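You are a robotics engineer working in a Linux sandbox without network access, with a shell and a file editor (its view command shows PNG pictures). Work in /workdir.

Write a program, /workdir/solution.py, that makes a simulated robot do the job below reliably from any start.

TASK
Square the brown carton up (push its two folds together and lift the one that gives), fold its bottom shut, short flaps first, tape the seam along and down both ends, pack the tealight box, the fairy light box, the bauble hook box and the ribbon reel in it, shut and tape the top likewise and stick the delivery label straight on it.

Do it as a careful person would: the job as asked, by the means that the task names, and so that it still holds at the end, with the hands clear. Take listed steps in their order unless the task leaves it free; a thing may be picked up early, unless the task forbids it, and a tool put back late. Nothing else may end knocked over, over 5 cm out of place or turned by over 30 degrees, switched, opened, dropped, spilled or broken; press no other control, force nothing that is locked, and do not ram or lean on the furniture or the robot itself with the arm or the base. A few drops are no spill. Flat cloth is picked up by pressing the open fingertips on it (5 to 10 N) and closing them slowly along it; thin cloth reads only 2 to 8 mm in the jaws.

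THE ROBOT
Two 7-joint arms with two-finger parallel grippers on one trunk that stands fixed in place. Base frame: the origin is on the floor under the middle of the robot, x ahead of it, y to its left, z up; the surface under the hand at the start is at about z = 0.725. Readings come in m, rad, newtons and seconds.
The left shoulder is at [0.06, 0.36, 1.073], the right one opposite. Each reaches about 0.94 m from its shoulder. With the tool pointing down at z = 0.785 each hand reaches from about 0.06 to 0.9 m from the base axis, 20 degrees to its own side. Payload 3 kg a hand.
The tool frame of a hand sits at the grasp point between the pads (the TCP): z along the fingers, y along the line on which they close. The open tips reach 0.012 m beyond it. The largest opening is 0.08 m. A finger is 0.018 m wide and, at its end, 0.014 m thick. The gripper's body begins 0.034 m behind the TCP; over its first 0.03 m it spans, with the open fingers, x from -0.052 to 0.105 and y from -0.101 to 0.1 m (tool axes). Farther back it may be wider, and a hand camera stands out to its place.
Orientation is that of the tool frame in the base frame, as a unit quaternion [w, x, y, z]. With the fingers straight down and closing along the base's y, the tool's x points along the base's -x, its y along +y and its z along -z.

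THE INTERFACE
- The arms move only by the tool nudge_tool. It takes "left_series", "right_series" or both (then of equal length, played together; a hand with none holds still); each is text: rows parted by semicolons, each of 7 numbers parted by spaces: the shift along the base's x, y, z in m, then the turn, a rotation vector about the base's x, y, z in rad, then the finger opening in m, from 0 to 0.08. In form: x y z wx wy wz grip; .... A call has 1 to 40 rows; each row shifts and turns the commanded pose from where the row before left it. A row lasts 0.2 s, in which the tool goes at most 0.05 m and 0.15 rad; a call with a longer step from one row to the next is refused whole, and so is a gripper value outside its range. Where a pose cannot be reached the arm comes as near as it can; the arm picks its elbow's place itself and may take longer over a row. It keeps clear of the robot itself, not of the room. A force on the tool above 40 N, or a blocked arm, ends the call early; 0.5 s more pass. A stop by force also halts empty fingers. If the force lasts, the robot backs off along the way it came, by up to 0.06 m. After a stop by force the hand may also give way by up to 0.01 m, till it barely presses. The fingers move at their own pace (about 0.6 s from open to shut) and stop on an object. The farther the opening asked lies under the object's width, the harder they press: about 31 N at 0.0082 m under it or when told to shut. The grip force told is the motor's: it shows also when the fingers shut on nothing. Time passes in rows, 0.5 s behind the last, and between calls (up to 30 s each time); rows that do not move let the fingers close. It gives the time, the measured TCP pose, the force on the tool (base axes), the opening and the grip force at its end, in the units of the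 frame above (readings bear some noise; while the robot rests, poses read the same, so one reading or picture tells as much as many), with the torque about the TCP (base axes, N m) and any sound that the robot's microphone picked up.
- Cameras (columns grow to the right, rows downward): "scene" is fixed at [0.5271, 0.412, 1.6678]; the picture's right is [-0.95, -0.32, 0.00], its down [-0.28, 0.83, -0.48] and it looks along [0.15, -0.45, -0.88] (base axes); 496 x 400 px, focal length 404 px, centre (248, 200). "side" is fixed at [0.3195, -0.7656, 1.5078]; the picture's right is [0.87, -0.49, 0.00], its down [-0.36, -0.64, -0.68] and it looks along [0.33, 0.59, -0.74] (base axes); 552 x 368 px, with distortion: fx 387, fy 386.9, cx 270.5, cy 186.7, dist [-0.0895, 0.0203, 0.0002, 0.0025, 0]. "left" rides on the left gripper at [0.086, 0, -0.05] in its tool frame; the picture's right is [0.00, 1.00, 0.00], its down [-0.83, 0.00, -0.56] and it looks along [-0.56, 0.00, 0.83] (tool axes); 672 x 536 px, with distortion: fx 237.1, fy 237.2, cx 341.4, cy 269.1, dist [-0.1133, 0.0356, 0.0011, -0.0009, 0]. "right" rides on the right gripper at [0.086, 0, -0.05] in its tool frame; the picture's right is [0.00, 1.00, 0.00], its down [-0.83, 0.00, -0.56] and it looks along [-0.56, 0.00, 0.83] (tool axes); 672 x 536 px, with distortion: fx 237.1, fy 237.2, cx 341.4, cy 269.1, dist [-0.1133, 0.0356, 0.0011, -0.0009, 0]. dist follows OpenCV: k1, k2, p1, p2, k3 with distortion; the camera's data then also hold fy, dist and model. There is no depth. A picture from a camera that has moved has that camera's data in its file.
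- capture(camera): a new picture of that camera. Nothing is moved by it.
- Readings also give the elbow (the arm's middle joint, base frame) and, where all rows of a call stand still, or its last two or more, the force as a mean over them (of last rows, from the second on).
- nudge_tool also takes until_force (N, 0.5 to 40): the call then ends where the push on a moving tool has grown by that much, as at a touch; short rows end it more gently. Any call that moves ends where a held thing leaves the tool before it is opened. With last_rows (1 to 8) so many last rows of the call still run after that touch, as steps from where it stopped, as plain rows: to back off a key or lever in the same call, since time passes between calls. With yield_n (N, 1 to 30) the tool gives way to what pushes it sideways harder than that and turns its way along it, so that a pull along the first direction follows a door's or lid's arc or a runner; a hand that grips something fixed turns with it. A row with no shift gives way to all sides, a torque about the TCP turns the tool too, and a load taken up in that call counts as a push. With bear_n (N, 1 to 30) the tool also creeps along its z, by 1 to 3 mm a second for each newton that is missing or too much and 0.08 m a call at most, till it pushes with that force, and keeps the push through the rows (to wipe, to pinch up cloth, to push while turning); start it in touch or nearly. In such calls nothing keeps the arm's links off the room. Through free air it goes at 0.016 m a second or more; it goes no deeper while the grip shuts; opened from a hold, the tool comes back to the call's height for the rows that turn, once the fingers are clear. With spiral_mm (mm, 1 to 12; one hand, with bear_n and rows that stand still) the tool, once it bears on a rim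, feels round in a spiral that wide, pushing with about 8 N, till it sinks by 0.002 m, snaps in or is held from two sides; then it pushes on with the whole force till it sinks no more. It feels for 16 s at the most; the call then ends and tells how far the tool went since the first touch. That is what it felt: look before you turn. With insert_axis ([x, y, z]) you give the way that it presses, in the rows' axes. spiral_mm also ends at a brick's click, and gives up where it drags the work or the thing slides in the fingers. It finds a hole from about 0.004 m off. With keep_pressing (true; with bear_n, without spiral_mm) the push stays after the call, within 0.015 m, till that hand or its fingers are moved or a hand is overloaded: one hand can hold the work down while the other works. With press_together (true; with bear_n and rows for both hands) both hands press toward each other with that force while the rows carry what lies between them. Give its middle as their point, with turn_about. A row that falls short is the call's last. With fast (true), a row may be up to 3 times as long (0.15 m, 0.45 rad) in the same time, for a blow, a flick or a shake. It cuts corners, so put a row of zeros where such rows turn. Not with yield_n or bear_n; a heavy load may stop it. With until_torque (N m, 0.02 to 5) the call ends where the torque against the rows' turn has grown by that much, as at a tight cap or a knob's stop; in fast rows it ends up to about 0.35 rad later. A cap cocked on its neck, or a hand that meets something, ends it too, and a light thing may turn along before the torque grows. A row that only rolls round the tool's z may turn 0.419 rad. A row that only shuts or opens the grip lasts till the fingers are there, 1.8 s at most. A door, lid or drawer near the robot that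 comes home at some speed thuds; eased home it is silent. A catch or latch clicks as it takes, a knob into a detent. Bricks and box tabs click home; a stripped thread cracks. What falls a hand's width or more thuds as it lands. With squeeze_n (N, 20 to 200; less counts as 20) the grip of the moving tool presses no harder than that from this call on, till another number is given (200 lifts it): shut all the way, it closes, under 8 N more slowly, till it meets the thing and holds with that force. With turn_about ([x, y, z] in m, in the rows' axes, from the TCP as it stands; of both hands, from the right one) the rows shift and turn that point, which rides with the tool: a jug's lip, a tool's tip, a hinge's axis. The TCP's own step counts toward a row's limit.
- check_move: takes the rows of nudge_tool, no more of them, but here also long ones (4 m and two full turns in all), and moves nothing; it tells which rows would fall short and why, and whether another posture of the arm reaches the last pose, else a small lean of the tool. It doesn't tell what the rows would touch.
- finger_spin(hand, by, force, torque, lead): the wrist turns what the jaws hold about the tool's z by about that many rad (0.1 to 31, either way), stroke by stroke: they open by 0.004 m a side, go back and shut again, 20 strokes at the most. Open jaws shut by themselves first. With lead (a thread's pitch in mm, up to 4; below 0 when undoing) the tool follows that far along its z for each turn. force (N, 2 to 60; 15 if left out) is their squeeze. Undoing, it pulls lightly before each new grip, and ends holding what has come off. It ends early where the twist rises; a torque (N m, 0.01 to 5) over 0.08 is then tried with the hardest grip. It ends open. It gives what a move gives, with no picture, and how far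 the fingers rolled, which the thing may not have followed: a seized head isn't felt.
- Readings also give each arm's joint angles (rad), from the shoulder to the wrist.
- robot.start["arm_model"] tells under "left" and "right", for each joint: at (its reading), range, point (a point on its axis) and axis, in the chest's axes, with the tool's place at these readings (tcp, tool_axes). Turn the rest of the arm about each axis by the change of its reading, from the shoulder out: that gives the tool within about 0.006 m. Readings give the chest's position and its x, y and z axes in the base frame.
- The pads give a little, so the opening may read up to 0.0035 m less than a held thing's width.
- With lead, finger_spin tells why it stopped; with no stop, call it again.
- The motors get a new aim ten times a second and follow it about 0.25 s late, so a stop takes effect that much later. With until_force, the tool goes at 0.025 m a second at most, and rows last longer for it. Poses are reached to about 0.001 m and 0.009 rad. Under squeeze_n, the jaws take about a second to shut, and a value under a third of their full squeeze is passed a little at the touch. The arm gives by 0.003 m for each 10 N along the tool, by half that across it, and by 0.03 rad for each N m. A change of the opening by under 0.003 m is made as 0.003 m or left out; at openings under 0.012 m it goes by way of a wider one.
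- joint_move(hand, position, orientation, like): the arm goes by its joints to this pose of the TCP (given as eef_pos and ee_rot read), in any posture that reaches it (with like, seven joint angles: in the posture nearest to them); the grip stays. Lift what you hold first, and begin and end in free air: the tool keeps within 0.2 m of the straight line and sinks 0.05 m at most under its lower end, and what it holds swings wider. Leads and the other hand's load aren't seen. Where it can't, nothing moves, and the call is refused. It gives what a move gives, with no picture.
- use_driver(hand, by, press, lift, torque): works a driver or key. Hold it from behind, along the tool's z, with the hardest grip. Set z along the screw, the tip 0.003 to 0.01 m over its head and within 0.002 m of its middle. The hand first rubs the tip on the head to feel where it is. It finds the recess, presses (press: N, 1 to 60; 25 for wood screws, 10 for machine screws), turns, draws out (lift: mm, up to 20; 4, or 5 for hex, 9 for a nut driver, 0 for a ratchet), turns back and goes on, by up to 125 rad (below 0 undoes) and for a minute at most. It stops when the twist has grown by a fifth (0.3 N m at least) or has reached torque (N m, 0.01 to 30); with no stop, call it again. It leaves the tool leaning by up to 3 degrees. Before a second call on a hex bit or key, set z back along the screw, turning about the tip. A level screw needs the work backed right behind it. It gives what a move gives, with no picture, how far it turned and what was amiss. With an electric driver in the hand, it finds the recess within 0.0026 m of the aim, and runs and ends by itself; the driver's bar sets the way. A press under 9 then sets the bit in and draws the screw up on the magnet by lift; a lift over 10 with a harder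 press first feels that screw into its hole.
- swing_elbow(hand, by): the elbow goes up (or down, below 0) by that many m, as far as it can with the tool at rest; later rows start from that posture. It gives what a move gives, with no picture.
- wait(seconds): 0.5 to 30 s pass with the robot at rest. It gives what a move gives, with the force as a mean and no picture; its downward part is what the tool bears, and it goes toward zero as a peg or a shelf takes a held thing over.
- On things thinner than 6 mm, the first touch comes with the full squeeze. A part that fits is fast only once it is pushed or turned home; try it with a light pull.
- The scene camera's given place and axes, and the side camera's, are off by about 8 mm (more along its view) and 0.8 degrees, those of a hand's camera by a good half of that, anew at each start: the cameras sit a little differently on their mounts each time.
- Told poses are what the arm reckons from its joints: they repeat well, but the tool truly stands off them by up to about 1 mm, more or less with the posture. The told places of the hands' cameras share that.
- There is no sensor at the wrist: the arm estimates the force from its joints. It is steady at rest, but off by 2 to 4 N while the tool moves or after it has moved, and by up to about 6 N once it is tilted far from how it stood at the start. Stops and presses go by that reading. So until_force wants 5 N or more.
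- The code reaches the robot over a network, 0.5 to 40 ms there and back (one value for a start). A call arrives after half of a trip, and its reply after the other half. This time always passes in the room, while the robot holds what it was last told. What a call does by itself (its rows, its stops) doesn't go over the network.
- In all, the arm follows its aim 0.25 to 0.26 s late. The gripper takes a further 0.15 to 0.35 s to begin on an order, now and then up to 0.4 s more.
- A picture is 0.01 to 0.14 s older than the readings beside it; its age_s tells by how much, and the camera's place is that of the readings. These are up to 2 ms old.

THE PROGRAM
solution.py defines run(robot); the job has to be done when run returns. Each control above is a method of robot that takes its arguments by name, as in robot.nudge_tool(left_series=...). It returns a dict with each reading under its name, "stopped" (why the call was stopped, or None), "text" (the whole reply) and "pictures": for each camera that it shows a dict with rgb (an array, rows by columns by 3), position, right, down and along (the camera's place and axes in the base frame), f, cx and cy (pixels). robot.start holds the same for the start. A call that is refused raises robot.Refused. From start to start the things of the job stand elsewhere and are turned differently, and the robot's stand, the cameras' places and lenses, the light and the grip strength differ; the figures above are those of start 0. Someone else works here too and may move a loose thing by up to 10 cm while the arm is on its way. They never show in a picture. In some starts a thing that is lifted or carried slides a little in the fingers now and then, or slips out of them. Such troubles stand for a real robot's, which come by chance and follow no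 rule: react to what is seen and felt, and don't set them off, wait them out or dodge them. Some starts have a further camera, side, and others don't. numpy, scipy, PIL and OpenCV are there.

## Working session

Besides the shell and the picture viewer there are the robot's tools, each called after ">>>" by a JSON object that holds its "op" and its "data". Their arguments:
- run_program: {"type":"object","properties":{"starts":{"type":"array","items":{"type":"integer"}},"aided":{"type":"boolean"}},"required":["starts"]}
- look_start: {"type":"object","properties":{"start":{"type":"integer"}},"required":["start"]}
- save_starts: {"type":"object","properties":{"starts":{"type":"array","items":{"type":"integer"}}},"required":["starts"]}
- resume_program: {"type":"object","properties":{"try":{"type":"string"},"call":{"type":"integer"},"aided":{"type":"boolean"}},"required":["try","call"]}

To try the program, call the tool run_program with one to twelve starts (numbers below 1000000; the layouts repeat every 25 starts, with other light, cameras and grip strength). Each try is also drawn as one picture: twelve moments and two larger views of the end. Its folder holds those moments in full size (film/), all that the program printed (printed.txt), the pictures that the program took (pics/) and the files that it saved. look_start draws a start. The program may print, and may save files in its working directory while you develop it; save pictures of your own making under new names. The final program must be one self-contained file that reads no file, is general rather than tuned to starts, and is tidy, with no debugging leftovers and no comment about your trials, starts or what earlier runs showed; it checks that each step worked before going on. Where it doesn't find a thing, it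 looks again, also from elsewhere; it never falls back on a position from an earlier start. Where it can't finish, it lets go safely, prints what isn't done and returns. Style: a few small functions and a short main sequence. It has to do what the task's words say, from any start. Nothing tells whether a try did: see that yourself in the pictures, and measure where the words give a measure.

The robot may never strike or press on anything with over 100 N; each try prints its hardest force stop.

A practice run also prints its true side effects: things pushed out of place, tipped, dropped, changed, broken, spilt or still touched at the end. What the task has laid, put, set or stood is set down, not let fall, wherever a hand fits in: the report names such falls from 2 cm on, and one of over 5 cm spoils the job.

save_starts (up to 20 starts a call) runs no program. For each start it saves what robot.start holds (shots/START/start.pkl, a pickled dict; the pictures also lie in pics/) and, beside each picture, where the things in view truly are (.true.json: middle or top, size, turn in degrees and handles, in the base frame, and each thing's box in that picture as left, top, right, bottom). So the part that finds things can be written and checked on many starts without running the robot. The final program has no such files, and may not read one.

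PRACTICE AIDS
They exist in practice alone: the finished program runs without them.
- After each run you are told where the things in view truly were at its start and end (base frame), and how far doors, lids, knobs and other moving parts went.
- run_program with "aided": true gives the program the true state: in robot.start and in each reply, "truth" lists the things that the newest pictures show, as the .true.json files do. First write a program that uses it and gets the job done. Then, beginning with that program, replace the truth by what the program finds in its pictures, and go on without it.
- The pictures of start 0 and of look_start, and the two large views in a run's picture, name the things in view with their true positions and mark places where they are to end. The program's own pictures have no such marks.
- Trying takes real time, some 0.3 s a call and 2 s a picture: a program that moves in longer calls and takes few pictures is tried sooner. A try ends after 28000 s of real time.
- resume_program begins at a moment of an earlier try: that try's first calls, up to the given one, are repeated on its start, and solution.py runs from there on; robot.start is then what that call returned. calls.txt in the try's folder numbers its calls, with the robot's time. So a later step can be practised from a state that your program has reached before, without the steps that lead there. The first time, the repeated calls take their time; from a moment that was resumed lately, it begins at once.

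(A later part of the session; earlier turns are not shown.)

>>> {"op": "run_program", "data": {"starts": [127,128,129,130,131,132,133,135,136,137,138,140]}}

```text
start 127: the program ran to its end; ended at 406 s after 191 calls; force stops 0; side effects: none; picture: runs/061_start127/film.png
truly, at the start (base frame, m): brown carton middle [0.69, -0.105, 0.727], turned -98.0 degrees; tealight box middle [0.64, 0.237, 0.743], turned -108.0 degrees; brown carton inside top [0.646, -0.099, 0.803], turned -98.0 degrees; fairy light box middle [0.7, 0.086, 0.745], turned -83.0 degrees; bauble hook box middle [0.887, 0.189, 0.737], turned -109.0 degrees; ribbon reel middle [0.778, 0.098, 0.74], turned -10.0 degrees; delivery label middle [0.763, -0.645, 0.8], turned -84.0 degrees; brown carton back bottom flap middle [0.581, -0.241, 0.736], turned to 0.0 degrees (shut 90.0, open 0.0); brown carton right bottom flap middle [0.58, -0.276, 0.729], turned to -0.0 degrees (shut 90.0, open 0.0); brown carton back wall middle [0.669, -0.253, 0.736], turned to 178.0 degrees (shut 90.0, open 0.0); brown carton right wall middle [0.664, -0.288, 0.729], turned to 2.0 degrees (shut 90.0, open 0.0); brown carton front bottom flap middle [0.602, -0.092, 0.727], turned to 0.0 degrees (shut 90.0, open 0.0); brown carton left bottom flap middle [0.61, -0.058, 0.733], turned to 0.0 degrees (shut 90.0, open 0.0); brown carton left wall middle [0.695, -0.07, 0.733], turned to 2.0 degrees (shut 90.0, open 0.0); brown carton back top flap middle [0.757, -0.265, 0.736], turned to 0.0 degrees (shut 90.0, open 0.0); brown carton right top flap middle [0.748, -0.3, 0.729], turned to -0.0 degrees (shut 90.0, open 0.0)
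truly, at the end (base frame, m): brown carton middle [0.654, -0.062, 0.851], turned 174.0 degrees; tealight box middle [0.64, 0.237, 0.743], turned -108.0 degrees; brown carton inside top [0.645, -0.138, 0.896], turned 174.0 degrees; fairy light box middle [0.7, 0.086, 0.745], turned -83.0 degrees; bauble hook box middle [0.72, 0.259, 0.737], turned -109.0 degrees; ribbon reel middle [0.778, 0.098, 0.74], turned -10.0 degrees; delivery label middle [0.763, -0.645, 0.8], turned -84.0 degrees; brown carton back bottom flap middle [0.634, -0.185, 0.927], turned to 48.7 degrees (shut 90.0, open 0.0); brown carton back wall middle [0.63, -0.214, 0.851], turned to 92.4 degrees (shut 90.0, open 0.0); brown carton right bottom flap middle [0.569, -0.131, 0.899], turned to 88.6 degrees (shut 90.0, open 0.0); brown carton front bottom flap middle [0.65, -0.09, 0.927], turned to 49.5 degrees (shut 90.0, open 0.0); brown carton right wall middle [0.531, -0.125, 0.851], turned to 87.6 degrees (shut 90.0, open 0.0); brown carton left bottom flap middle [0.715, -0.144, 0.899], turned to 88.6 degrees (shut 90.0, open 0.0); brown carton back top flap middle [0.63, -0.213, 0.763], turned to 1.4 degrees (shut 90.0, open 0.0); red tape gun middle [0.74, -0.37, 0.752], turned -168.0 degrees; brown carton right top flap middle [0.531, -0.125, 0.767], turned to 0.1 degrees (shut 90.0, open 0.0)
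truly, parts that move: brown carton back bottom flap turns from 90 (shut) to 0 (open) degrees: 0 at the start, -98.9 to 90 on the way, 48.7 at the end; brown carton right bottom flap turns from 90 (shut) to 0 (open) degrees: -0 at the start, -0 to 102.8 on the way, 88.6 at the end; brown carton back wall turns from 90 (shut) to 0 (open) degrees: 178 at the start, 45 to 178 on the way, 92.4 at the end; brown carton right wall turns from 90 (shut) to 0 (open) degrees: 2 at the start, 2 to 135 on the way, 87.6 at the end; brown carton front bottom flap turns from 90 (shut) to 0 (open) degrees: 0 at the start, -98.2 to 90 on the way, 49.5 at the end; brown carton left bottom flap turns from 90 (shut) to 0 (open) degrees: 0 at the start, 0 to 105.3 on the way, 88.6 at the end; brown carton left wall turns from 90 (shut) to 0 (open) degrees: 2 at the start, 2 to 135 on the way, 87.6 at the end; brown carton back top flap turns from 90 (shut) to 0 (open) degrees: 0 at the start, 0 to 1.8 on the way, 1.4 at the end
Trouble: the tape gun is not found
Trouble: the tape gun is not found

start 128: the program ran to its end; ended at 352 s after 165 calls; force stops 0; side effects: none; picture: runs/061_start128/film.png
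truly, at the start (base frame, m): brown carton middle [0.701, -0.02, 0.727], turned -90.0 degrees; tealight box middle [0.547, 0.248, 0.743], turned 84.0 degrees; brown carton inside top [0.656, -0.02, 0.803], turned -90.0 degrees; fairy light box middle [0.773, 0.154, 0.745], turned -94.0 degrees; bauble hook box middle [0.855, 0.222, 0.737], turned -100.0 degrees; ribbon reel middle [0.708, 0.301, 0.74], turned -17.0 degrees; delivery label middle [0.801, -0.545, 0.8], turned -90.0 degrees; brown carton back bottom flap middle [0.612, -0.17, 0.736], turned to 0.0 degrees (shut 90.0, open 0.0); brown carton back wall middle [0.701, -0.17, 0.736], turned to 178.0 degrees (shut 90.0, open 0.0); brown carton left bottom flap middle [0.616, 0.015, 0.733], turned to 0.0 degrees (shut 90.0, open 0.0); brown carton left wall middle [0.701, 0.015, 0.733], turned to 2.0 degrees (shut 90.0, open 0.0); red tape gun middle [0.725, -0.383, 0.754], turned 5.0 degrees; brown carton front bottom flap middle [0.612, -0.02, 0.727], turned to 0.0 degrees (shut 90.0, open 0.0); brown carton left top flap middle [0.786, 0.015, 0.733], turned to 0.0 degrees (shut 90.0, open 0.0); brown carton back top flap middle [0.79, -0.17, 0.736], turned to 0.0 degrees (shut 90.0, open 0.0); brown carton front top flap middle [0.79, -0.02, 0.727], turned to 0.0 degrees (shut 90.0, open 0.0)
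truly, at the end (base frame, m): brown carton middle [0.654, -0.061, 0.851], turned 173.0 degrees; tealight box middle [0.547, 0.248, 0.743], turned 84.0 degrees; brown carton inside top [0.645, -0.137, 0.896], turned 173.0 degrees; fairy light box middle [0.619, 0.319, 0.745], turned -94.0 degrees; bauble hook box middle [0.781, 0.24, 0.737], turned -101.0 degrees; ribbon reel middle [0.708, 0.301, 0.74], turned -17.0 degrees; delivery label middle [0.801, -0.545, 0.8], turned -90.0 degrees; brown carton back bottom flap middle [0.636, -0.185, 0.928], turned to 48.0 degrees (shut 90.0, open 0.0); brown carton back wall middle [0.632, -0.213, 0.851], turned to 91.5 degrees (shut 90.0, open 0.0); label feeder middle [0.827, -0.545, 0.762], turned -90.0 degrees; brown carton left bottom flap middle [0.717, -0.145, 0.9], turned to 88.0 degrees (shut 90.0, open 0.0); brown carton right bottom flap middle [0.57, -0.129, 0.9], turned to 88.0 degrees (shut 90.0, open 0.0); brown carton back top flap middle [0.633, -0.212, 0.763], turned to 1.5 degrees (shut 90.0, open 0.0); brown carton left wall middle [0.755, -0.151, 0.851], turned to 88.5 degrees (shut 90.0, open 0.0); brown carton front bottom flap middle [0.651, -0.09, 0.927], turned to 48.7 degrees (shut 90.0, open 0.0); brown carton right wall middle [0.532, -0.124, 0.851], turned to 88.5 degrees (shut 90.0, open 0.0)
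truly, parts that move: brown carton back bottom flap turns from 90 (shut) to 0 (open) degrees: 0 at the start, -99.8 to 90 on the way, 48 at the end; brown carton back wall turns from 90 (shut) to 0 (open) degrees: 178 at the start, 45 to 178 on the way, 91.5 at the end; brown carton left bottom flap turns from 90 (shut) to 0 (open) degrees: 0 at the start, 0 to 104 on the way, 88 at the end; brown carton left wall turns from 90 (shut) to 0 (open) degrees: 2 at the start, 2 to 135 on the way, 88.5 at the end; brown carton front bottom flap turns from 90 (shut) to 0 (open) degrees: 0 at the start, -99.4 to 90 on the way, 48.7 at the end; brown carton left top flap turns from 90 (shut) to 0 (open) degrees: 0 at the start, 0 to 0 on the way, 0 at the end; brown carton back top flap turns from 90 (shut) to 0 (open) degrees: 0 at the start, 0 to 3 on the way, 1.5 at the end; brown carton front top flap turns from 90 (shut) to 0 (open) degrees: 0 at the start, 0 to 5.7 on the way, 1.8 at the end
Trouble: the tape gun is out of reach
Trouble: the tape gun is out of reach

start 129: the program ran to its end; ended at 157 s after 93 calls; force stops 0; side effects: none; picture: runs/061_start129/film.png
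truly, at the start (base frame, m): brown carton middle [0.653, -0.114, 0.727], turned -96.0 degrees; tealight box middle [0.686, 0.087, 0.743], turned 111.0 degrees; brown carton inside top [0.608, -0.11, 0.803], turned -96.0 degrees; fairy light box middle [0.709, 0.247, 0.745], turned 48.0 degrees; bauble hook box middle [0.9, 0.131, 0.737], turned -139.0 degrees; ribbon reel middle [0.927, 0.247, 0.74], turned -41.0 degrees; delivery label middle [0.877, -0.644, 0.8], turned -104.0 degrees; brown carton back bottom flap middle [0.55, -0.255, 0.736], turned to 0.0 degrees (shut 90.0, open 0.0); brown carton back wall middle [0.638, -0.264, 0.736], turned to 178.0 degrees (shut 90.0, open 0.0); brown carton right bottom flap middle [0.55, -0.29, 0.729], turned to -0.0 degrees (shut 90.0, open 0.0); brown carton right wall middle [0.635, -0.299, 0.729], turned to 2.0 degrees (shut 90.0, open 0.0); brown carton back top flap middle [0.727, -0.272, 0.736], turned to 0.0 degrees (shut 90.0, open 0.0); brown carton left bottom flap middle [0.572, -0.071, 0.733], turned to 0.0 degrees (shut 90.0, open 0.0); red tape gun middle [0.725, -0.478, 0.754], turned -4.0 degrees; brown carton left wall middle [0.656, -0.079, 0.733], turned to 2.0 degrees (shut 90.0, open 0.0); brown carton front bottom flap middle [0.564, -0.106, 0.727], turned to 0.0 degrees (shut 90.0, open 0.0)
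truly, at the end (base frame, m): tealight box middle [0.6, 0.259, 0.743], turned 91.0 degrees; brown carton inside top [0.609, -0.059, 0.803], turned -98.0 degrees; fairy light box middle [0.709, 0.247, 0.745], turned 48.0 degrees; bauble hook box middle [0.702, 0.339, 0.737], turned 173.0 degrees; ribbon reel middle [0.888, 0.204, 0.74], turned -40.0 degrees; delivery label middle [0.877, -0.644, 0.8], turned -104.0 degrees; red tape gun middle [0.725, -0.478, 0.754], turned -4.0 degrees; wooden gift tray middle [0.706, 0.64, 0.74], turned -90.0 degrees; brown carton right top flap middle [0.712, -0.26, 0.729], turned to -0.0 degrees (shut 90.0, open 0.0); brown carton right wall middle [0.628, -0.249, 0.729], turned to 2.0 degrees (shut 90.0, open 0.0); label feeder middle [0.902, -0.65, 0.762], turned -104.0 degrees; brown carton back top flap middle [0.72, -0.226, 0.736], turned to 0.0 degrees (shut 90.0, open 0.0); brown carton back wall middle [0.632, -0.214, 0.736], turned to 178.0 degrees (shut 90.0, open 0.0); brown carton right bottom flap middle [0.544, -0.237, 0.729], turned to -0.0 degrees (shut 90.0, open 0.0)
truly, parts that move: brown carton back bottom flap turns from 90 (shut) to 0 (open) degrees: 0 at the start, 0 to 0 on the way, 0 at the end; brown carton back wall turns from 90 (shut) to 0 (open) degrees: 178 at the start, 178 to 178 on the way, 178 at the end; brown carton right bottom flap turns from 90 (shut) to 0 (open) degrees: -0 at the start, -0 to -0 on the way, -0 at the end; brown carton right wall turns from 90 (shut) to 0 (open) degrees: 2 at the start, 2 to 2 on the way, 2 at the end; brown carton back top flap turns from 90 (shut) to 0 (open) degrees: 0 at the start, 0 to 0 on the way, 0 at the end; brown carton left bottom flap turns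 from 90 (shut) to 0 (open) degrees: 0 at the start, 0 to 0 on the way, 0 at the end; brown carton left wall turns from 90 (shut) to 0 (open) degrees: 2 at the start, 2 to 2 on the way, 2 at the end; brown carton front bottom flap turns from 90 (shut) to 0 (open) degrees: 0 at the start, 0 to 0 on the way, 0 at the end
Trouble: stopped in row 1 (left hand): the held thing left the tool; the commanded pose is now the measured on
Trouble: the ribbon reel has been moved
Not done square the carton up

start 130: the program ran to its end; ended at 106 s after 61 calls; force stops 0; side effects: none; picture: runs/061_start130/film.png
truly, at the start (base frame, m): brown carton middle [0.699, 0.025, 0.727], turned -78.0 degrees; tealight box middle [0.911, 0.275, 0.743], turned -5.0 degrees; brown carton inside top [0.656, 0.016, 0.803], turned -78.0 degrees; fairy light box middle [0.671, 0.214, 0.745], turned 38.0 degrees; bauble hook box middle [0.881, 0.095, 0.737], turned -91.0 degrees; ribbon reel middle [0.808, 0.358, 0.74], turned 74.0 degrees; delivery label middle [0.719, -0.607, 0.8], turned -83.0 degrees; brown carton back bottom flap middle [0.645, -0.14, 0.736], turned to 0.0 degrees (shut 90.0, open 0.0); brown carton back wall middle [0.731, -0.121, 0.736], turned to 178.0 degrees (shut 90.0, open 0.0); brown carton back top flap middle [0.818, -0.102, 0.736], turned to 0.0 degrees (shut 90.0, open 0.0); brown carton front bottom flap middle [0.612, 0.006, 0.727], turned to 0.0 degrees (shut 90.0, open 0.0); brown carton left bottom flap middle [0.609, 0.041, 0.733], turned to 0.0 degrees (shut 90.0, open 0.0); brown carton left wall middle [0.692, 0.06, 0.733], turned to 2.0 degrees (shut 90.0, open 0.0); brown carton front top flap middle [0.786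, 0.044, 0.727], turned to 0.0 degrees (shut 90.0, open 0.0); red tape gun middle [0.771, -0.409, 0.754], turned 10.0 degrees; brown carton left top flap middle [0.775, 0.078, 0.733], turned to 0.0 degrees (shut 90.0, open 0.0)
truly, at the end (base frame, m): brown carton middle [0.654, -0.057, 0.727], turned -99.0 degrees; tealight box middle [0.885, 0.221, 0.743], turned -2.0 degrees; brown carton inside top [0.61, -0.049, 0.803], turned -99.0 degrees; fairy light box middle [0.671, 0.214, 0.745], turned 38.0 degrees; bauble hook box middle [0.881, 0.095, 0.737], turned -91.0 degrees; ribbon reel middle [0.808, 0.358, 0.74], turned 74.0 degrees; delivery label middle [0.719, -0.607, 0.8], turned -83.0 degrees; label feeder middle [0.745, -0.604, 0.762], turned -83.0 degrees; red tape gun middle [0.771, -0.409, 0.754], turned 10.0 degrees; brown carton right top flap middle [0.708, -0.253, 0.729], turned to -0.0 degrees (shut 90.0, open 0.0); brown carton right wall middle [0.624, -0.239, 0.729], turned to 2.0 degrees (shut 90.0, open 0.0); brown carton back top flap middle [0.717, -0.219, 0.736], turned to 0.0 degrees (shut 90.0, open 0.0); brown carton back wall middle [0.63, -0.205, 0.736], turned to 178.0 degrees (shut 90.0, open 0.0); brown carton right bottom flap middle [0.54, -0.225, 0.729], turned to -0.0 degrees (shut 90.0, open 0.0); wooden gift tray middle [0.756, 0.69, 0.74], turned -90.0 degrees
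truly, parts that move: brown carton back bottom flap turns from 90 (shut) to 0 (open) degrees: 0 at the start, 0 to 0 on the way, 0 at the end; brown carton back wall turns from 90 (shut) to 0 (open) degrees: 178 at the start, 178 to 178 on the way, 178 at the end; brown carton back top flap turns from 90 (shut) to 0 (open) degrees: 0 at the start, 0 to 0 on the way, 0 at the end; brown carton front bottom flap turns from 90 (shut) to 0 (open) degrees: 0 at the start, 0 to 0 on the way, 0 at the end; brown carton left bottom flap turns from 90 (shut) to 0 (open) degrees: 0 at the start, 0 to 0 on the way, 0 at the end; brown carton left wall turns from 90 (shut) to 0 (open) degrees: 2 at the start, 2 to 2 on the way, 2 at the end; brown carton front top flap turns from 90 (shut) to 0 (open) degrees: 0 at the start, 0 to 0 on the way, 0 at the end; brown carton left top flap turns from 90 (shut) to 0 (open) degrees: 0 at the start, 0 to 0 on the way, 0 at the end
Trouble: the tealight box has been moved
Trouble: stopped in row 2 (left hand): the held thing left the tool; the commanded pose is now the measured on
Not done square the carton up

start 131: the program ran to its end; ended at 526 s after 282 calls; force stops 0; side effects: none; picture: runs/061_start131/film.png
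truly, at the start (base frame, m): brown carton middle [0.658, -0.133, 0.727], turned -73.0 degrees; tealight box middle [0.807, 0.057, 0.743], turned -30.0 degrees; brown carton inside top [0.615, -0.146, 0.803], turned -73.0 degrees; fairy light box middle [0.632, 0.069, 0.745], turned 159.0 degrees; bauble hook box middle [0.884, -0.114, 0.737], turned 89.0 degrees; ribbon reel middle [0.679, 0.211, 0.74], turned -162.0 degrees; delivery label middle [0.836, -0.655, 0.8], turned -124.0 degrees; brown carton front bottom flap middle [0.573, -0.159, 0.727], turned to 0.0 degrees (shut 90.0, open 0.0); brown carton back bottom flap middle [0.616, -0.302, 0.736], turned to 0.0 degrees (shut 90.0, open 0.0); brown carton left bottom flap middle [0.566, -0.124, 0.733], turned to 0.0 degrees (shut 90.0, open 0.0); brown carton back wall middle [0.701, -0.277, 0.736], turned to 178.0 degrees (shut 90.0, open 0.0); brown carton left wall middle [0.648, -0.099, 0.733], turned to 2.0 degrees (shut 90.0, open 0.0); wooden gift tray middle [0.706, 0.64, 0.74], turned -90.0 degrees
truly, at the end (base frame, m): brown carton middle [0.65, -0.056, 0.851], turned 176.0 degrees; tealight box middle [0.738, 0.341, 0.743], turned -30.0 degrees; brown carton inside top [0.644, -0.132, 0.896], turned 176.0 degrees; fairy light box middle [0.64, 0.301, 0.745], turned 159.0 degrees; bauble hook box middle [0.599, 0.179, 0.737], turned 90.0 degrees; ribbon reel middle [0.679, 0.211, 0.74], turned -162.0 degrees; delivery label middle [0.836, -0.655, 0.8], turned -124.0 degrees; brown carton back bottom flap middle [0.634, -0.18, 0.928], turned to 48.3 degrees (shut 90.0, open 0.0); brown carton back wall middle [0.632, -0.208, 0.851], turned to 92.4 degrees (shut 90.0, open 0.0); wooden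 gift tray middle [0.706, 0.64, 0.74], turned -90.0 degrees; brown carton left bottom flap middle [0.714, -0.136, 0.899], turned to 88.6 degrees (shut 90.0, open 0.0); label feeder middle [0.858, -0.669, 0.762], turned -124.0 degrees; brown carton right bottom flap middle [0.567, -0.128, 0.899], turned to 88.6 degrees (shut 90.0, open 0.0); brown carton back top flap middle [0.632, -0.208, 0.763], turned to 0.0 degrees (shut 90.0, open 0.0); red tape gun middle [0.82, -0.235, 0.752], turned -74.0 degrees; brown carton left wall middle [0.752, -0.141, 0.851], turned to 87.6 degrees (shut 90.0, open 0.0)
truly, parts that move: brown carton front bottom flap turns from 90 (shut) to 0 (open) degrees: 0 at the start, -99.1 to 90 on the way, 48.9 at the end; brown carton back bottom flap turns from 90 (shut) to 0 (open) degrees: 0 at the start, -99.3 to 89.9 on the way, 48.3 at the end; brown carton left bottom flap turns from 90 (shut) to 0 (open) degrees: 0 at the start, 0 to 104.5 on the way, 88.6 at the end; brown carton back wall turns from 90 (shut) to 0 (open) degrees: 178 at the start, 45 to 178 on the way, 92.4 at the end; brown carton left wall turns from 90 (shut) to 0 (open) degrees: 2 at the start, 2 to 135 on the way, 87.6 at the end; brown carton back top flap turns from 90 (shut) to 0 (open) degrees: 0 at the start, -0.1 to 2.6 on the way, 0 at the end; brown carton left top flap turns from 90 (shut) to 0 (open) degrees: 0 at the start, 0 to 0 on the way, 0 at the end; brown carton front top flap turns from 90 (shut) to 0 (open) degrees: 0 at the start, 0 to 4.5 on the way, 1.7 at the end
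Trouble: the tape gun is out of reach
Trouble: the tape gun is out of reach

start 132: the program ran to its end; ended at 308 s after 138 calls; force stops 0; side effects: none; picture: runs/061_start132/film.png
truly, at the start (base frame, m): brown carton middle [0.693, -0.047, 0.727], turned -70.0 degrees; tealight box middle [0.677, 0.342, 0.743], turned 114.0 degrees; brown carton inside top [0.651, -0.062, 0.803], turned -70.0 degrees; fairy light box middle [0.749, 0.154, 0.745], turned -110.0 degrees; bauble hook box middle [0.631, 0.132, 0.737], turned -94.0 degrees; ribbon reel middle [0.909, 0.226, 0.74], turned -49.0 degrees; delivery label middle [0.878, -0.595, 0.8], turned -90.0 degrees; brown carton back bottom flap middle [0.659, -0.218, 0.736], turned to 0.0 degrees (shut 90.0, open 0.0); brown carton front bottom flap middle [0.609, -0.077, 0.727], turned to 0.0 degrees (shut 90.0, open 0.0); brown carton left bottom flap middle [0.601, -0.043, 0.733], turned to 0.0 degrees (shut 90.0, open 0.0); brown carton left wall middle [0.681, -0.014, 0.733], turned to 2.0 degrees (shut 90.0, open 0.0); brown carton back wall middle [0.743, -0.188, 0.736], turned to 178.0 degrees (shut 90.0, open 0.0); brown carton left top flap middle [0.761, 0.014, 0.733], turned to 0.0 degrees (shut 90.0, open 0.0)
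truly, at the end (base frame, m): brown carton middle [0.621, -0.06, 0.851], turned 179.0 degrees; tealight box middle [0.677, 0.342, 0.743], turned 114.0 degrees; brown carton inside top [0.62, -0.137, 0.896], turned 179.0 degrees; fairy light box middle [0.749, 0.154, 0.745], turned -110.0 degrees; bauble hook box middle [0.631, 0.132, 0.737], turned -94.0 degrees; ribbon reel middle [0.909, 0.226, 0.74], turned -49.0 degrees; delivery label middle [0.878, -0.595, 0.8], turned -90.0 degrees; brown carton back bottom flap middle [0.619, -0.186, 0.928], turned to 47.6 degrees (shut 90.0, open 0.0); brown carton back wall middle [0.618, -0.214, 0.851], turned to 90.1 degrees (shut 90.0, open 0.0); brown carton left bottom flap middle [0.694, -0.139, 0.9], turned to 86.7 degrees (shut 90.0, open 0.0); brown carton right bottom flap middle [0.546, -0.136, 0.9], turned to 86.7 degrees (shut 90.0, open 0.0); label feeder middle [0.904, -0.595, 0.762], turned -90.0 degrees; brown carton back top flap middle [0.619, -0.213, 0.763], turned to 1.3 degrees (shut 90.0, open 0.0); brown carton left wall middle [0.732, -0.139, 0.851], turned to 89.9 degrees (shut 90.0, open 0.0); brown carton front bottom flap middle [0.621, -0.088, 0.928], turned to 47.7 degrees (shut 90.0, open 0.0); brown carton right wall middle [0.508, -0.135, 0.851], turned to 89.9 degrees (shut 90.0, open 0.0)
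truly, parts that move: brown carton back bottom flap turns from 90 (shut) to 0 (open) degrees: 0 at the start, -97.9 to 89 on the way, 47.6 at the end; brown carton front bottom flap turns from 90 (shut) to 0 (open) degrees: 0 at the start, -99.6 to 90 on the way, 47.7 at the end; brown carton left bottom flap turns from 90 (shut) to 0 (open) degrees: 0 at the start, 0 to 101.9 on the way, 86.7 at the end; brown carton left wall turns from 90 (shut) to 0 (open) degrees: 2 at the start, 2 to 135 on the way, 89.9 at the end; brown carton back wall turns from 90 (shut) to 0 (open) degrees: 178 at the start, 45 to 178 on the way, 90.1 at the end; brown carton left top flap turns from 90 (shut) to 0 (open) degrees: 0 at the start, 0 to 1.5 on the way, 1.5 at the end; brown carton front top flap turns from 90 (shut) to 0 (open) degrees: 0 at the start, -0.1 to 4.8 on the way, 1.4 at the end; brown carton back top flap turns from 90 (shut) to 0 (open) degrees: 0 at the start, -0.4 to 4.7 on the way, 1.3 at the end
Trouble: the tape gun is out of reach
Trouble: the tape gun is out of reach

start 133: the program ran to its end; ended at 89 s after 58 calls; force stops 0; side effects: none; picture: runs/061_start133/film.png
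truly, at the start (base frame, m): brown carton middle [0.662, -0.158, 0.727], turned -81.0 degrees; tealight box middle [0.634, 0.102, 0.743], turned 77.0 degrees; brown carton inside top [0.618, -0.165, 0.803], turned -81.0 degrees; fairy light box middle [0.684, 0.24, 0.745], turned 135.0 degrees; bauble hook box middle [0.868, 0.205, 0.737], turned 73.0 degrees; ribbon reel middle [0.802, 0.312, 0.74], turned 147.0 degrees; delivery label middle [0.698, -0.687, 0.8], turned -108.0 degrees; brown carton back bottom flap middle [0.598, -0.32, 0.736], turned to 0.0 degrees (shut 90.0, open 0.0); brown carton right bottom flap middle [0.607, -0.354, 0.729], turned to -0.0 degrees (shut 90.0, open 0.0); brown carton front bottom flap middle [0.574, -0.172, 0.727], turned to 0.0 degrees (shut 90.0, open 0.0); brown carton back wall middle [0.685, -0.306, 0.736], turned to 178.0 degrees (shut 90.0, open 0.0); brown carton left bottom flap middle [0.572, -0.137, 0.733], turned to 0.0 degrees (shut 90.0, open 0.0); brown carton right wall middle [0.691, -0.341, 0.729], turned to 2.0 degrees (shut 90.0, open 0.0); brown carton left wall middle [0.656, -0.123, 0.733], turned to 2.0 degrees (shut 90.0, open 0.0); brown carton back top flap middle [0.773, -0.292, 0.736], turned to 0.0 degrees (shut 90.0, open 0.0); brown carton front top flap middle [0.749, -0.144, 0.727], turned to 0.0 degrees (shut 90.0, open 0.0)
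truly, at the end (base frame, m): brown carton middle [0.659, -0.137, 0.727], turned -102.0 degrees; tealight box middle [0.634, 0.102, 0.743], turned 77.0 degrees; brown carton inside top [0.616, -0.128, 0.803], turned -102.0 degrees; fairy light box middle [0.684, 0.24, 0.745], turned 135.0 degrees; bauble hook box middle [0.868, 0.205, 0.737], turned 73.0 degrees; ribbon reel middle [0.802, 0.312, 0.74], turned 147.0 degrees; delivery label middle [0.698, -0.687, 0.8], turned -108.0 degrees; red tape gun middle [0.79, -0.466, 0.754], turned 5.0 degrees; label feeder middle [0.723, -0.695, 0.762], turned -108.0 degrees; brown carton right top flap middle [0.703, -0.336, 0.729], turned to -0.0 degrees (shut 90.0, open 0.0); brown carton right wall middle [0.62, -0.318, 0.729], turned to 2.0 degrees (shut 90.0, open 0.0); brown carton back top flap middle [0.714, -0.303, 0.736], turned to 0.0 degrees (shut 90.0, open 0.0); brown carton back wall middle [0.627, -0.284, 0.736], turned to 178.0 degrees (shut 90.0, open 0.0); brown carton right bottom flap middle [0.537, -0.3, 0.729], turned to -0.0 degrees (shut 90.0, open 0.0); wooden gift tray middle [0.706, 0.64, 0.74], turned -90.0 degrees; brown carton back bottom flap middle [0.541, -0.265, 0.736], turned to 0.0 degrees (shut 90.0, open 0.0)
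truly, parts that move: brown carton back bottom flap turns from 90 (shut) to 0 (open) degrees: 0 at the start, 0 to 0 on the way, 0 at the end; brown carton right bottom flap turns from 90 (shut) to 0 (open) degrees: -0 at the start, -0 to -0 on the way, -0 at the end; brown carton front bottom flap turns from 90 (shut) to 0 (open) degrees: 0 at the start, 0 to 0.1 on the way, 0.1 at the end; brown carton back wall turns from 90 (shut) to 0 (open) degrees: 178 at the start, 178 to 178 on the way, 178 at the end; brown carton left bottom flap turns from 90 (shut) to 0 (open) degrees: 0 at the start, 0 to 0 on the way, 0 at the end; brown carton right wall turns from 90 (shut) to 0 (open) degrees: 2 at the start, 2 to 2 on the way, 2 at the end; brown carton left wall turns from 90 (shut) to 0 (open) degrees: 2 at the start, 2 to 2 on the way, 2 at the end; brown carton back top flap turns from 90 (shut) to 0 (open) degrees: 0 at the start, 0 to 0 on the way, 0 at the end
Trouble: the bauble hook box has been moved
Trouble: the bauble hook box has been moved
Not done square the carton up

start 135: the program ran to its end; ended at 430 s after 195 calls; force stops 1, the hardest at 40 N; side effects: none; picture: runs/061_start135/film.png
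truly, at the start (base frame, m): brown carton middle [0.701, -0.12, 0.727], turned -90.0 degrees; tealight box middle [0.582, 0.083, 0.743], turned -46.0 degrees; brown carton inside top [0.656, -0.12, 0.803], turned -90.0 degrees; fairy light box middle [0.77, 0.295, 0.745], turned 66.0 degrees; bauble hook box middle [0.895, -0.08, 0.737], turned 174.0 degrees; ribbon reel middle [0.888, 0.175, 0.74], turned 135.0 degrees; delivery label middle [0.801, -0.645, 0.8], turned -90.0 degrees; brown carton back bottom flap middle [0.612, -0.27, 0.736], turned to 0.0 degrees (shut 90.0, open 0.0); brown carton right bottom flap middle [0.616, -0.305, 0.729], turned to -0.0 degrees (shut 90.0, open 0.0); brown carton front bottom flap middle [0.612, -0.12, 0.727], turned to 0.0 degrees (shut 90.0, open 0.0); brown carton left bottom flap middle [0.616, -0.085, 0.733], turned to 0.0 degrees (shut 90.0, open 0.0); brown carton back wall middle [0.701, -0.27, 0.736], turned to 178.0 degrees (shut 90.0, open 0.0); brown carton right wall middle [0.701, -0.305, 0.729], turned to 2.0 degrees (shut 90.0, open 0.0); brown carton left wall middle [0.701, -0.085, 0.733], turned to 2.0 degrees (shut 90.0, open 0.0); brown carton left top flap middle [0.786, -0.085, 0.733], turned to 0.0 degrees (shut 90.0, open 0.0); brown carton back top flap middle [0.79, -0.27, 0.736], turned to 0.0 degrees (shut 90.0, open 0.0)
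truly, at the end (base frame, m): brown carton middle [0.611, 0.05, 0.851], turned -149.0 degrees; tealight box middle [0.639, 0.255, 0.743], turned -47.0 degrees; brown carton inside top [0.65, -0.015, 0.896], turned -149.0 degrees; fairy light box middle [0.77, 0.295, 0.745], turned 66.0 degrees; bauble hook box middle [0.622, 0.159, 0.737], turned 173.0 degrees; ribbon reel middle [0.888, 0.175, 0.74], turned 135.0 degrees; delivery label middle [0.801, -0.645, 0.8], turned -90.0 degrees; red tape gun middle [0.732, -0.294, 0.754], turned -13.0 degrees; brown carton back wall middle [0.69, -0.081, 0.851], turned to 90.1 degrees (shut 90.0, open 0.0); brown carton back bottom flap middle [0.676, -0.057, 0.928], turned to 47.4 degrees (shut 90.0, open 0.0); brown carton back top flap middle [0.69, -0.081, 0.763], turned to -0.2 degrees (shut 90.0, open 0.0); brown carton right bottom flap middle [0.587, -0.053, 0.9], turned to 86.7 degrees (shut 90.0, open 0.0); brown carton right wall middle [0.555, -0.073, 0.851], turned to 89.9 degrees (shut 90.0, open 0.0); brown carton left bottom flap middle [0.714, 0.023, 0.9], turned to 86.7 degrees (shut 90.0, open 0.0); carton leaflet middle [1.055, -0.155, 0.858], turned -90.0 degrees; brown carton right top flap middle [0.555, -0.073, 0.767], turned to 0.0 degrees (shut 90.0, open 0.0)
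truly, parts that move: brown carton back bottom flap turns from 90 (shut) to 0 (open) degrees: 0 at the start, -98.6 to 89.3 on the way, 47.4 at the end; brown carton right bottom flap turns from 90 (shut) to 0 (open) degrees: -0 at the start, -0 to 103.7 on the way, 86.7 at the end; brown carton front bottom flap turns from 90 (shut) to 0 (open) degrees: 0 at the start, -99.5 to 89.9 on the way, 47.7 at the end; brown carton left bottom flap turns from 90 (shut) to 0 (open) degrees: 0 at the start, 0 to 104.4 on the way, 86.7 at the end; brown carton back wall turns from 90 (shut) to 0 (open) degrees: 178 at the start, 45 to 178 on the way, 90.1 at the end; brown carton right wall turns from 90 (shut) to 0 (open) degrees: 2 at the start, 2 to 135 on the way, 89.9 at the end; brown carton left wall turns from 90 (shut) to 0 (open) degrees: 2 at the start, 2 to 135 on the way, 89.9 at the end; brown carton left top flap turns from 90 (shut) to 0 (open) degrees: 0 at the start, 0 to 0 on the way, 0 at the end
Trouble: stopped in row 8 (left hand): the held thing left the tool; the commanded pose is now the measured on
Trouble: stopped in row 18 (right hand): the force on the tool passed its limit at 40 N (the readings are from
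Trouble: the tape gun is not where it was

start 136: the program ran to its end; ended at 703 s after 352 calls; force stops 0; side effects: none; picture: runs/061_start136/film.png
truly, at the start (base frame, m): brown carton middle [0.701, -0.07, 0.727], turned -90.0 degrees; tealight box middle [0.601, 0.147, 0.743], turned -17.0 degrees; brown carton inside top [0.656, -0.07, 0.803], turned -90.0 degrees; fairy light box middle [0.682, 0.303, 0.745], turned -131.0 degrees; bauble hook box middle [0.743, 0.112, 0.737], turned 51.0 degrees; ribbon reel middle [0.895, 0.112, 0.74], turned 29.0 degrees; delivery label middle [0.801, -0.595, 0.8], turned -90.0 degrees; brown carton back bottom flap middle [0.612, -0.22, 0.736], turned to 0.0 degrees (shut 90.0, open 0.0); brown carton back wall middle [0.701, -0.22, 0.736], turned to 178.0 degrees (shut 90.0, open 0.0); red tape gun middle [0.725, -0.433, 0.754], turned 5.0 degrees; brown carton back top flap middle [0.79, -0.22, 0.736], turned to 0.0 degrees (shut 90.0, open 0.0); brown carton front bottom flap middle [0.612, -0.07, 0.727], turned to 0.0 degrees (shut 90.0, open 0.0); brown carton left bottom flap middle [0.616, -0.035, 0.733], turned to 0.0 degrees (shut 90.0, open 0.0); brown carton left wall middle [0.701, -0.035, 0.733], turned to 2.0 degrees (shut 90.0, open 0.0); brown carton front top flap middle [0.79, -0.07, 0.727], turned to 0.0 degrees (shut 90.0, open 0.0); brown carton left top flap middle [0.786, -0.035, 0.733], turned to 0.0 degrees (shut 90.0, open 0.0)
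truly, at the end (base frame, m): brown carton middle [0.66, -0.062, 0.851], turned 172.0 degrees; tealight box middle [0.601, 0.147, 0.743], turned -17.0 degrees; brown carton inside top [0.649, -0.138, 0.896], turned 172.0 degrees; fairy light box middle [0.682, 0.303, 0.745], turned -131.0 degrees; bauble hook box middle [0.743, 0.112, 0.737], turned 51.0 degrees; ribbon reel middle [0.601, 0.34, 0.74], turned 29.0 degrees; delivery label middle [0.801, -0.595, 0.8], turned -90.0 degrees; brown carton back bottom flap middle [0.637, -0.185, 0.928], turned to 48.1 degrees (shut 90.0, open 0.0); brown carton back wall middle [0.633, -0.213, 0.851], turned to 92.3 degrees (shut 90.0, open 0.0); label feeder middle [0.827, -0.595, 0.762], turned -90.0 degrees; brown carton left bottom flap middle [0.719, -0.146, 0.899], turned to 88.6 degrees (shut 90.0, open 0.0); red tape gun middle [0.827, -0.287, 0.752], turned -135.0 degrees; brown carton right bottom flap middle [0.573, -0.129, 0.899], turned to 88.6 degrees (shut 90.0, open 0.0); brown carton back top flap middle [0.633, -0.212, 0.763], turned to 1.2 degrees (shut 90.0, open 0.0); brown carton left wall middle [0.757, -0.153, 0.851], turned to 87.7 degrees (shut 90.0, open 0.0); brown carton front bottom flap middle [0.656, -0.09, 0.927], turned to 48.9 degrees (shut 90.0, open 0.0)
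truly, parts that move: brown carton back bottom flap turns from 90 (shut) to 0 (open) degrees: 0 at the start, -98.3 to 89.3 on the way, 48.1 at the end; brown carton back wall turns from 90 (shut) to 0 (open) degrees: 178 at the start, 45 to 178 on the way, 92.3 at the end; brown carton back top flap turns from 90 (shut) to 0 (open) degrees: 0 at the start, 0 to 4.4 on the way, 1.2 at the end; brown carton front bottom flap turns from 90 (shut) to 0 (open) degrees: 0 at the start, -99.5 to 90 on the way, 48.9 at the end; brown carton left bottom flap turns from 90 (shut) to 0 (open) degrees: 0 at the start, 0 to 103.6 on the way, 88.6 at the end; brown carton left wall turns from 90 (shut) to 0 (open) degrees: 2 at the start, 2 to 135 on the way, 87.7 at the end; brown carton front top flap turns from 90 (shut) to 0 (open) degrees: 0 at the start, -0.1 to 5.1 on the way, 1.7 at the end; brown carton left top flap turns from 90 (shut) to 0 (open) degrees: 0 at the start, 0 to 0 on the way, 0 at the end
Trouble: stopped in row 2 (right hand): the held thing left the tool; the commanded pose is now the measured o
Trouble: the tape gun is out of reach
Trouble: the tape gun is out of reach

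start 137: the program ran to its end; ended at 598 s after 302 calls; force stops 0; side effects: none; picture: runs/061_start137/film.png
truly, at the start (base frame, m): brown carton middle [0.659, -0.015, 0.727], turned -83.0 degrees; tealight box middle [0.611, 0.287, 0.743], turned -156.0 degrees; brown carton inside top [0.615, -0.021, 0.803], turned -83.0 degrees; fairy light box middle [0.831, 0.151, 0.745], turned -121.0 degrees; bauble hook box middle [0.858, -0.053, 0.737], turned -133.0 degrees; ribbon reel middle [0.763, 0.268, 0.74], turned -65.0 degrees; delivery label middle [0.752, -0.592, 0.8], turned -97.0 degrees; brown carton back bottom flap middle [0.588, -0.175, 0.736], turned to 0.0 degrees (shut 90.0, open 0.0); brown carton left bottom flap middle [0.571, 0.01, 0.733], turned to 0.0 degrees (shut 90.0, open 0.0); brown carton back wall middle [0.676, -0.164, 0.736], turned to 178.0 degrees (shut 90.0, open 0.0); brown carton left wall middle [0.655, 0.019, 0.733], turned to 2.0 degrees (shut 90.0, open 0.0); brown carton front bottom flap middle [0.571, -0.026, 0.727], turned to 0.0 degrees (shut 90.0, open 0.0); brown carton back top flap middle [0.765, -0.154, 0.736], turned to 0.0 degrees (shut 90.0, open 0.0); brown carton left top flap middle [0.739, 0.029, 0.733], turned to 0.0 degrees (shut 90.0, open 0.0); red tape gun middle [0.734, -0.41, 0.754], turned 9.0 degrees; brown carton front top flap middle [0.747, -0.005, 0.727], turned to 0.0 degrees (shut 90.0, open 0.0)
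truly, at the end (base frame, m): brown carton middle [0.655, -0.055, 0.851], turned 173.0 degrees; tealight box middle [0.611, 0.287, 0.743], turned -156.0 degrees; brown carton inside top [0.646, -0.131, 0.896], turned 173.0 degrees; fairy light box middle [0.68, 0.201, 0.745], turned -131.0 degrees; bauble hook box middle [0.858, -0.053, 0.737], turned -133.0 degrees; ribbon reel middle [0.763, 0.268, 0.74], turned -65.0 degrees; delivery label middle [0.752, -0.592, 0.8], turned -97.0 degrees; brown carton back bottom flap middle [0.635, -0.179, 0.928], turned to 48.1 degrees (shut 90.0, open 0.0); brown carton front bottom flap middle [0.651, -0.084, 0.927], turned to 48.6 degrees (shut 90.0, open 0.0); brown carton back wall middle [0.631, -0.207, 0.851], turned to 92.1 degrees (shut 90.0, open 0.0); brown carton right bottom flap middle [0.57, -0.124, 0.899], turned to 88.5 degrees (shut 90.0, open 0.0); brown carton right wall middle [0.532, -0.118, 0.851], turned to 87.9 degrees (shut 90.0, open 0.0); red tape gun middle [0.671, -0.373, 0.752], turned 113.0 degrees; brown carton left bottom flap middle [0.716, -0.138, 0.899], turned to 88.5 degrees (shut 90.0, open 0.0); brown carton back top flap middle [0.631, -0.207, 0.763], turned to -0.4 degrees (shut 90.0, open 0.0); brown carton front top flap middle [0.655, -0.056, 0.763], turned to 1.5 degrees (shut 90.0, open 0.0)
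truly, parts that move: brown carton back bottom flap turns from 90 (shut) to 0 (open) degrees: 0 at the start, -99.9 to 90 on the way, 48.1 at the end; brown carton left bottom flap turns from 90 (shut) to 0 (open) degrees: 0 at the start, 0 to 103.9 on the way, 88.5 at the end; brown carton back wall turns from 90 (shut) to 0 (open) degrees: 178 at the start, 45 to 178 on the way, 92.1 at the end; brown carton left wall turns from 90 (shut) to 0 (open) degrees: 2 at the start, 2 to 135 on the way, 87.9 at the end; brown carton front bottom flap turns from 90 (shut) to 0 (open) degrees: 0 at the start, -99.9 to 90 on the way, 48.6 at the end; brown carton back top flap turns from 90 (shut) to 0 (open) degrees: 0 at the start, -0.4 to 4 on the way, -0.4 at the end; brown carton left top flap turns from 90 (shut) to 0 (open) degrees: 0 at the start, 0 to 0 on the way, 0 at the end; brown carton front top flap turns from 90 (shut) to 0 (open) degrees: 0 at the start, 0 to 6.3 on the way, 1.5 at the end
Trouble: the tape gun is not found
Trouble: the tape gun is not found

start 138: the program ran to its end; ended at 602 s after 319 calls; force stops 0; side effects: none; picture: runs/061_start138/film.png
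truly, at the start (base frame, m): brown carton middle [0.694, -0.109, 0.727], turned -83.0 degrees; tealight box middle [0.687, 0.232, 0.743], turned 125.0 degrees; brown carton inside top [0.65, -0.115, 0.803], turned -83.0 degrees; fairy light box middle [0.91, 0.271, 0.745], turned -13.0 degrees; bauble hook box middle [0.677, 0.098, 0.737], turned 146.0 degrees; ribbon reel middle [0.841, 0.064, 0.74], turned -133.0 degrees; delivery label middle [0.876, -0.604, 0.8], turned -108.0 degrees; brown carton back bottom flap middle [0.624, -0.269, 0.736], turned to 0.0 degrees (shut 90.0, open 0.0); brown carton right bottom flap middle [0.633, -0.303, 0.729], turned to -0.0 degrees (shut 90.0, open 0.0); brown carton back wall middle [0.713, -0.258, 0.736], turned to 178.0 degrees (shut 90.0, open 0.0); brown carton front bottom flap middle [0.606, -0.12, 0.727], turned to 0.0 degrees (shut 90.0, open 0.0); brown carton right wall middle [0.717, -0.293, 0.729], turned to 2.0 degrees (shut 90.0, open 0.0); brown carton left bottom flap middle [0.606, -0.085, 0.733], turned to 0.0 degrees (shut 90.0, open 0.0); brown carton left wall middle [0.69, -0.075, 0.733], turned to 2.0 degrees (shut 90.0, open 0.0); brown carton back top flap middle [0.801, -0.247, 0.736], turned to 0.0 degrees (shut 90.0, open 0.0); red tape gun middle [0.762, -0.438, 0.754], turned 3.0 degrees
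truly, at the end (base frame, m): brown carton middle [0.64, -0.038, 0.851], turned 170.0 degrees; tealight box middle [0.687, 0.232, 0.743], turned 125.0 degrees; brown carton inside top [0.627, -0.114, 0.896], turned 170.0 degrees; fairy light box middle [0.62, 0.34, 0.745], turned -53.0 degrees; bauble hook box middle [0.72, 0.341, 0.737], turned 145.0 degrees; ribbon reel middle [0.6, 0.221, 0.74], turned -111.0 degrees; delivery label middle [0.876, -0.604, 0.8], turned -108.0 degrees; brown carton back bottom flap middle [0.618, -0.162, 0.928], turned to 47.8 degrees (shut 90.0, open 0.0); brown carton back wall middle [0.613, -0.19, 0.851], turned to 90.1 degrees (shut 90.0, open 0.0); brown carton left bottom flap middle [0.699, -0.127, 0.9], turned to 86.7 degrees (shut 90.0, open 0.0); label feeder middle [0.901, -0.612, 0.762], turned -108.0 degrees; brown carton back top flap middle [0.614, -0.189, 0.763], turned to 1.2 degrees (shut 90.0, open 0.0); brown carton left wall middle [0.737, -0.134, 0.851], turned to 89.9 degrees (shut 90.0, open 0.0); brown carton right bottom flap middle [0.554, -0.101, 0.9], turned to 86.7 degrees (shut 90.0, open 0.0); wooden gift tray middle [0.756, 0.69, 0.74], turned -90.0 degrees
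truly, parts that move: brown carton back bottom flap turns from 90 (shut) to 0 (open) degrees: 0 at the start, -99 to 90 on the way, 47.8 at the end; brown carton right bottom flap turns from 90 (shut) to 0 (open) degrees: -0 at the start, -0 to 105 on the way, 86.7 at the end; brown carton back wall turns from 90 (shut) to 0 (open) degrees: 178 at the start, 45 to 178 on the way, 90.1 at the end; brown carton front bottom flap turns from 90 (shut) to 0 (open) degrees: 0 at the start, -99.5 to 90 on the way, 47.9 at the end; brown carton right wall turns from 90 (shut) to 0 (open) degrees: 2 at the start, 2 to 135 on the way, 89.9 at the end; brown carton left bottom flap turns from 90 (shut) to 0 (open) degrees: 0 at the start, 0 to 104.3 on the way, 86.7 at the end; brown carton left wall turns from 90 (shut) to 0 (open) degrees: 2 at the start, 2 to 135 on the way, 89.9 at the end; brown carton back top flap turns from 90 (shut) to 0 (open) degrees: 0 at the start, -0.3 to 1.8 on the way, 1.2 at the end
Trouble: the ribbon reel has been moved
Trouble: the tape gun is out of reach
Trouble: the tape gun is out of reach

start 140: the program ran to its end; ended at 404 s after 188 calls; force stops 0; side effects: none; picture: runs/061_start140/film.png
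truly, at the start (base frame, m): brown carton middle [0.689, -0.057, 0.727], turned -70.0 degrees; tealight box middle [0.642, 0.266, 0.743], turned -41.0 degrees; brown carton inside top [0.647, -0.072, 0.803], turned -70.0 degrees; fairy light box middle [0.821, 0.32, 0.745], turned 35.0 degrees; bauble hook box middle [0.715, 0.142, 0.737], turned 117.0 degrees; ribbon reel middle [0.939, 0.248, 0.74], turned 80.0 degrees; delivery label middle [0.8, -0.617, 0.8], turned -117.0 degrees; brown carton back bottom flap middle [0.656, -0.228, 0.736], turned to 0.0 degrees (shut 90.0, open 0.0); brown carton front bottom flap middle [0.605, -0.087, 0.727], turned to 0.0 degrees (shut 90.0, open 0.0); brown carton left bottom flap middle [0.597, -0.052, 0.733], turned to 0.0 degrees (shut 90.0, open 0.0); brown carton back wall middle [0.739, -0.198, 0.736], turned to 178.0 degrees (shut 90.0, open 0.0); brown carton left wall middle [0.677, -0.024, 0.733], turned to 2.0 degrees (shut 90.0, open 0.0); brown carton back top flap middle [0.823, -0.168, 0.736], turned to 0.0 degrees (shut 90.0, open 0.0); brown carton front top flap middle [0.772, -0.027, 0.727], turned to 0.0 degrees (shut 90.0, open 0.0); brown carton left top flap middle [0.757, 0.005, 0.733], turned to 0.0 degrees (shut 90.0, open 0.0)
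truly, at the end (base frame, m): brown carton middle [0.653, -0.053, 0.851], turned 176.0 degrees; tealight box middle [0.642, 0.266, 0.743], turned -41.0 degrees; brown carton inside top [0.647, -0.129, 0.896], turned 176.0 degrees; fairy light box middle [0.821, 0.32, 0.745], turned 35.0 degrees; bauble hook box middle [0.715, 0.142, 0.737], turned 117.0 degrees; ribbon reel middle [0.721, 0.321, 0.74], turned 80.0 degrees; delivery label middle [0.8, -0.617, 0.8], turned -117.0 degrees; brown carton back bottom flap middle [0.642, -0.178, 0.929], turned to 46.1 degrees (shut 90.0, open 0.0); brown carton front bottom flap middle [0.65, -0.081, 0.927], turned to 48.4 degrees (shut 90.0, open 0.0); brown carton right bottom flap middle [0.573, -0.124, 0.9], turned to 87.1 degrees (shut 90.0, open 0.0); brown carton back wall middle [0.64, -0.206, 0.851], turned to 90.7 degrees (shut 90.0, open 0.0); brown carton right wall middle [0.535, -0.121, 0.851], turned to 89.3 degrees (shut 90.0, open 0.0); brown carton left bottom flap middle [0.72, -0.134, 0.9], turned to 87.3 degrees (shut 90.0, open 0.0); brown carton back top flap middle [0.64, -0.205, 0.763], turned to 0.8 degrees (shut 90.0, open 0.0); brown carton front top flap middle [0.653, -0.054, 0.763], turned to 1.6 degrees (shut 90.0, open 0.0); brown carton right top flap middle [0.535, -0.121, 0.767], turned to 0.1 degrees (shut 90.0, open 0.0)
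truly, parts that move: brown carton back bottom flap turns from 90 (shut) to 0 (open) degrees: 0 at the start, -98.9 to 88.2 on the way, 46.1 at the end; brown carton front bottom flap turns from 90 (shut) to 0 (open) degrees: 0 at the start, -99 to 90 on the way, 48.4 at the end; brown carton left bottom flap turns from 90 (shut) to 0 (open) degrees: 0 at the start, 0 to 103.6 on the way, 87.3 at the end; brown carton back wall turns from 90 (shut) to 0 (open) degrees: 178 at the start, 45 to 178 on the way, 90.7 at the end; brown carton left wall turns from 90 (shut) to 0 (open) degrees: 2 at the start, 2 to 135 on the way, 89.3 at the end; brown carton back top flap turns from 90 (shut) to 0 (open) degrees: 0 at the start, 0 to 3.3 on the way, 0.8 at the end; brown carton front top flap turns from 90 (shut) to 0 (open) degrees: 0 at the start, 0 to 4.7 on the way, 1.6 at the end; brown carton left top flap turns from 90 (shut) to 0 (open) degrees: 0 at the start, 0 to 0 on the way, 0 at the end
Trouble: the tape gun is not found
Trouble: the tape gun is not found
```

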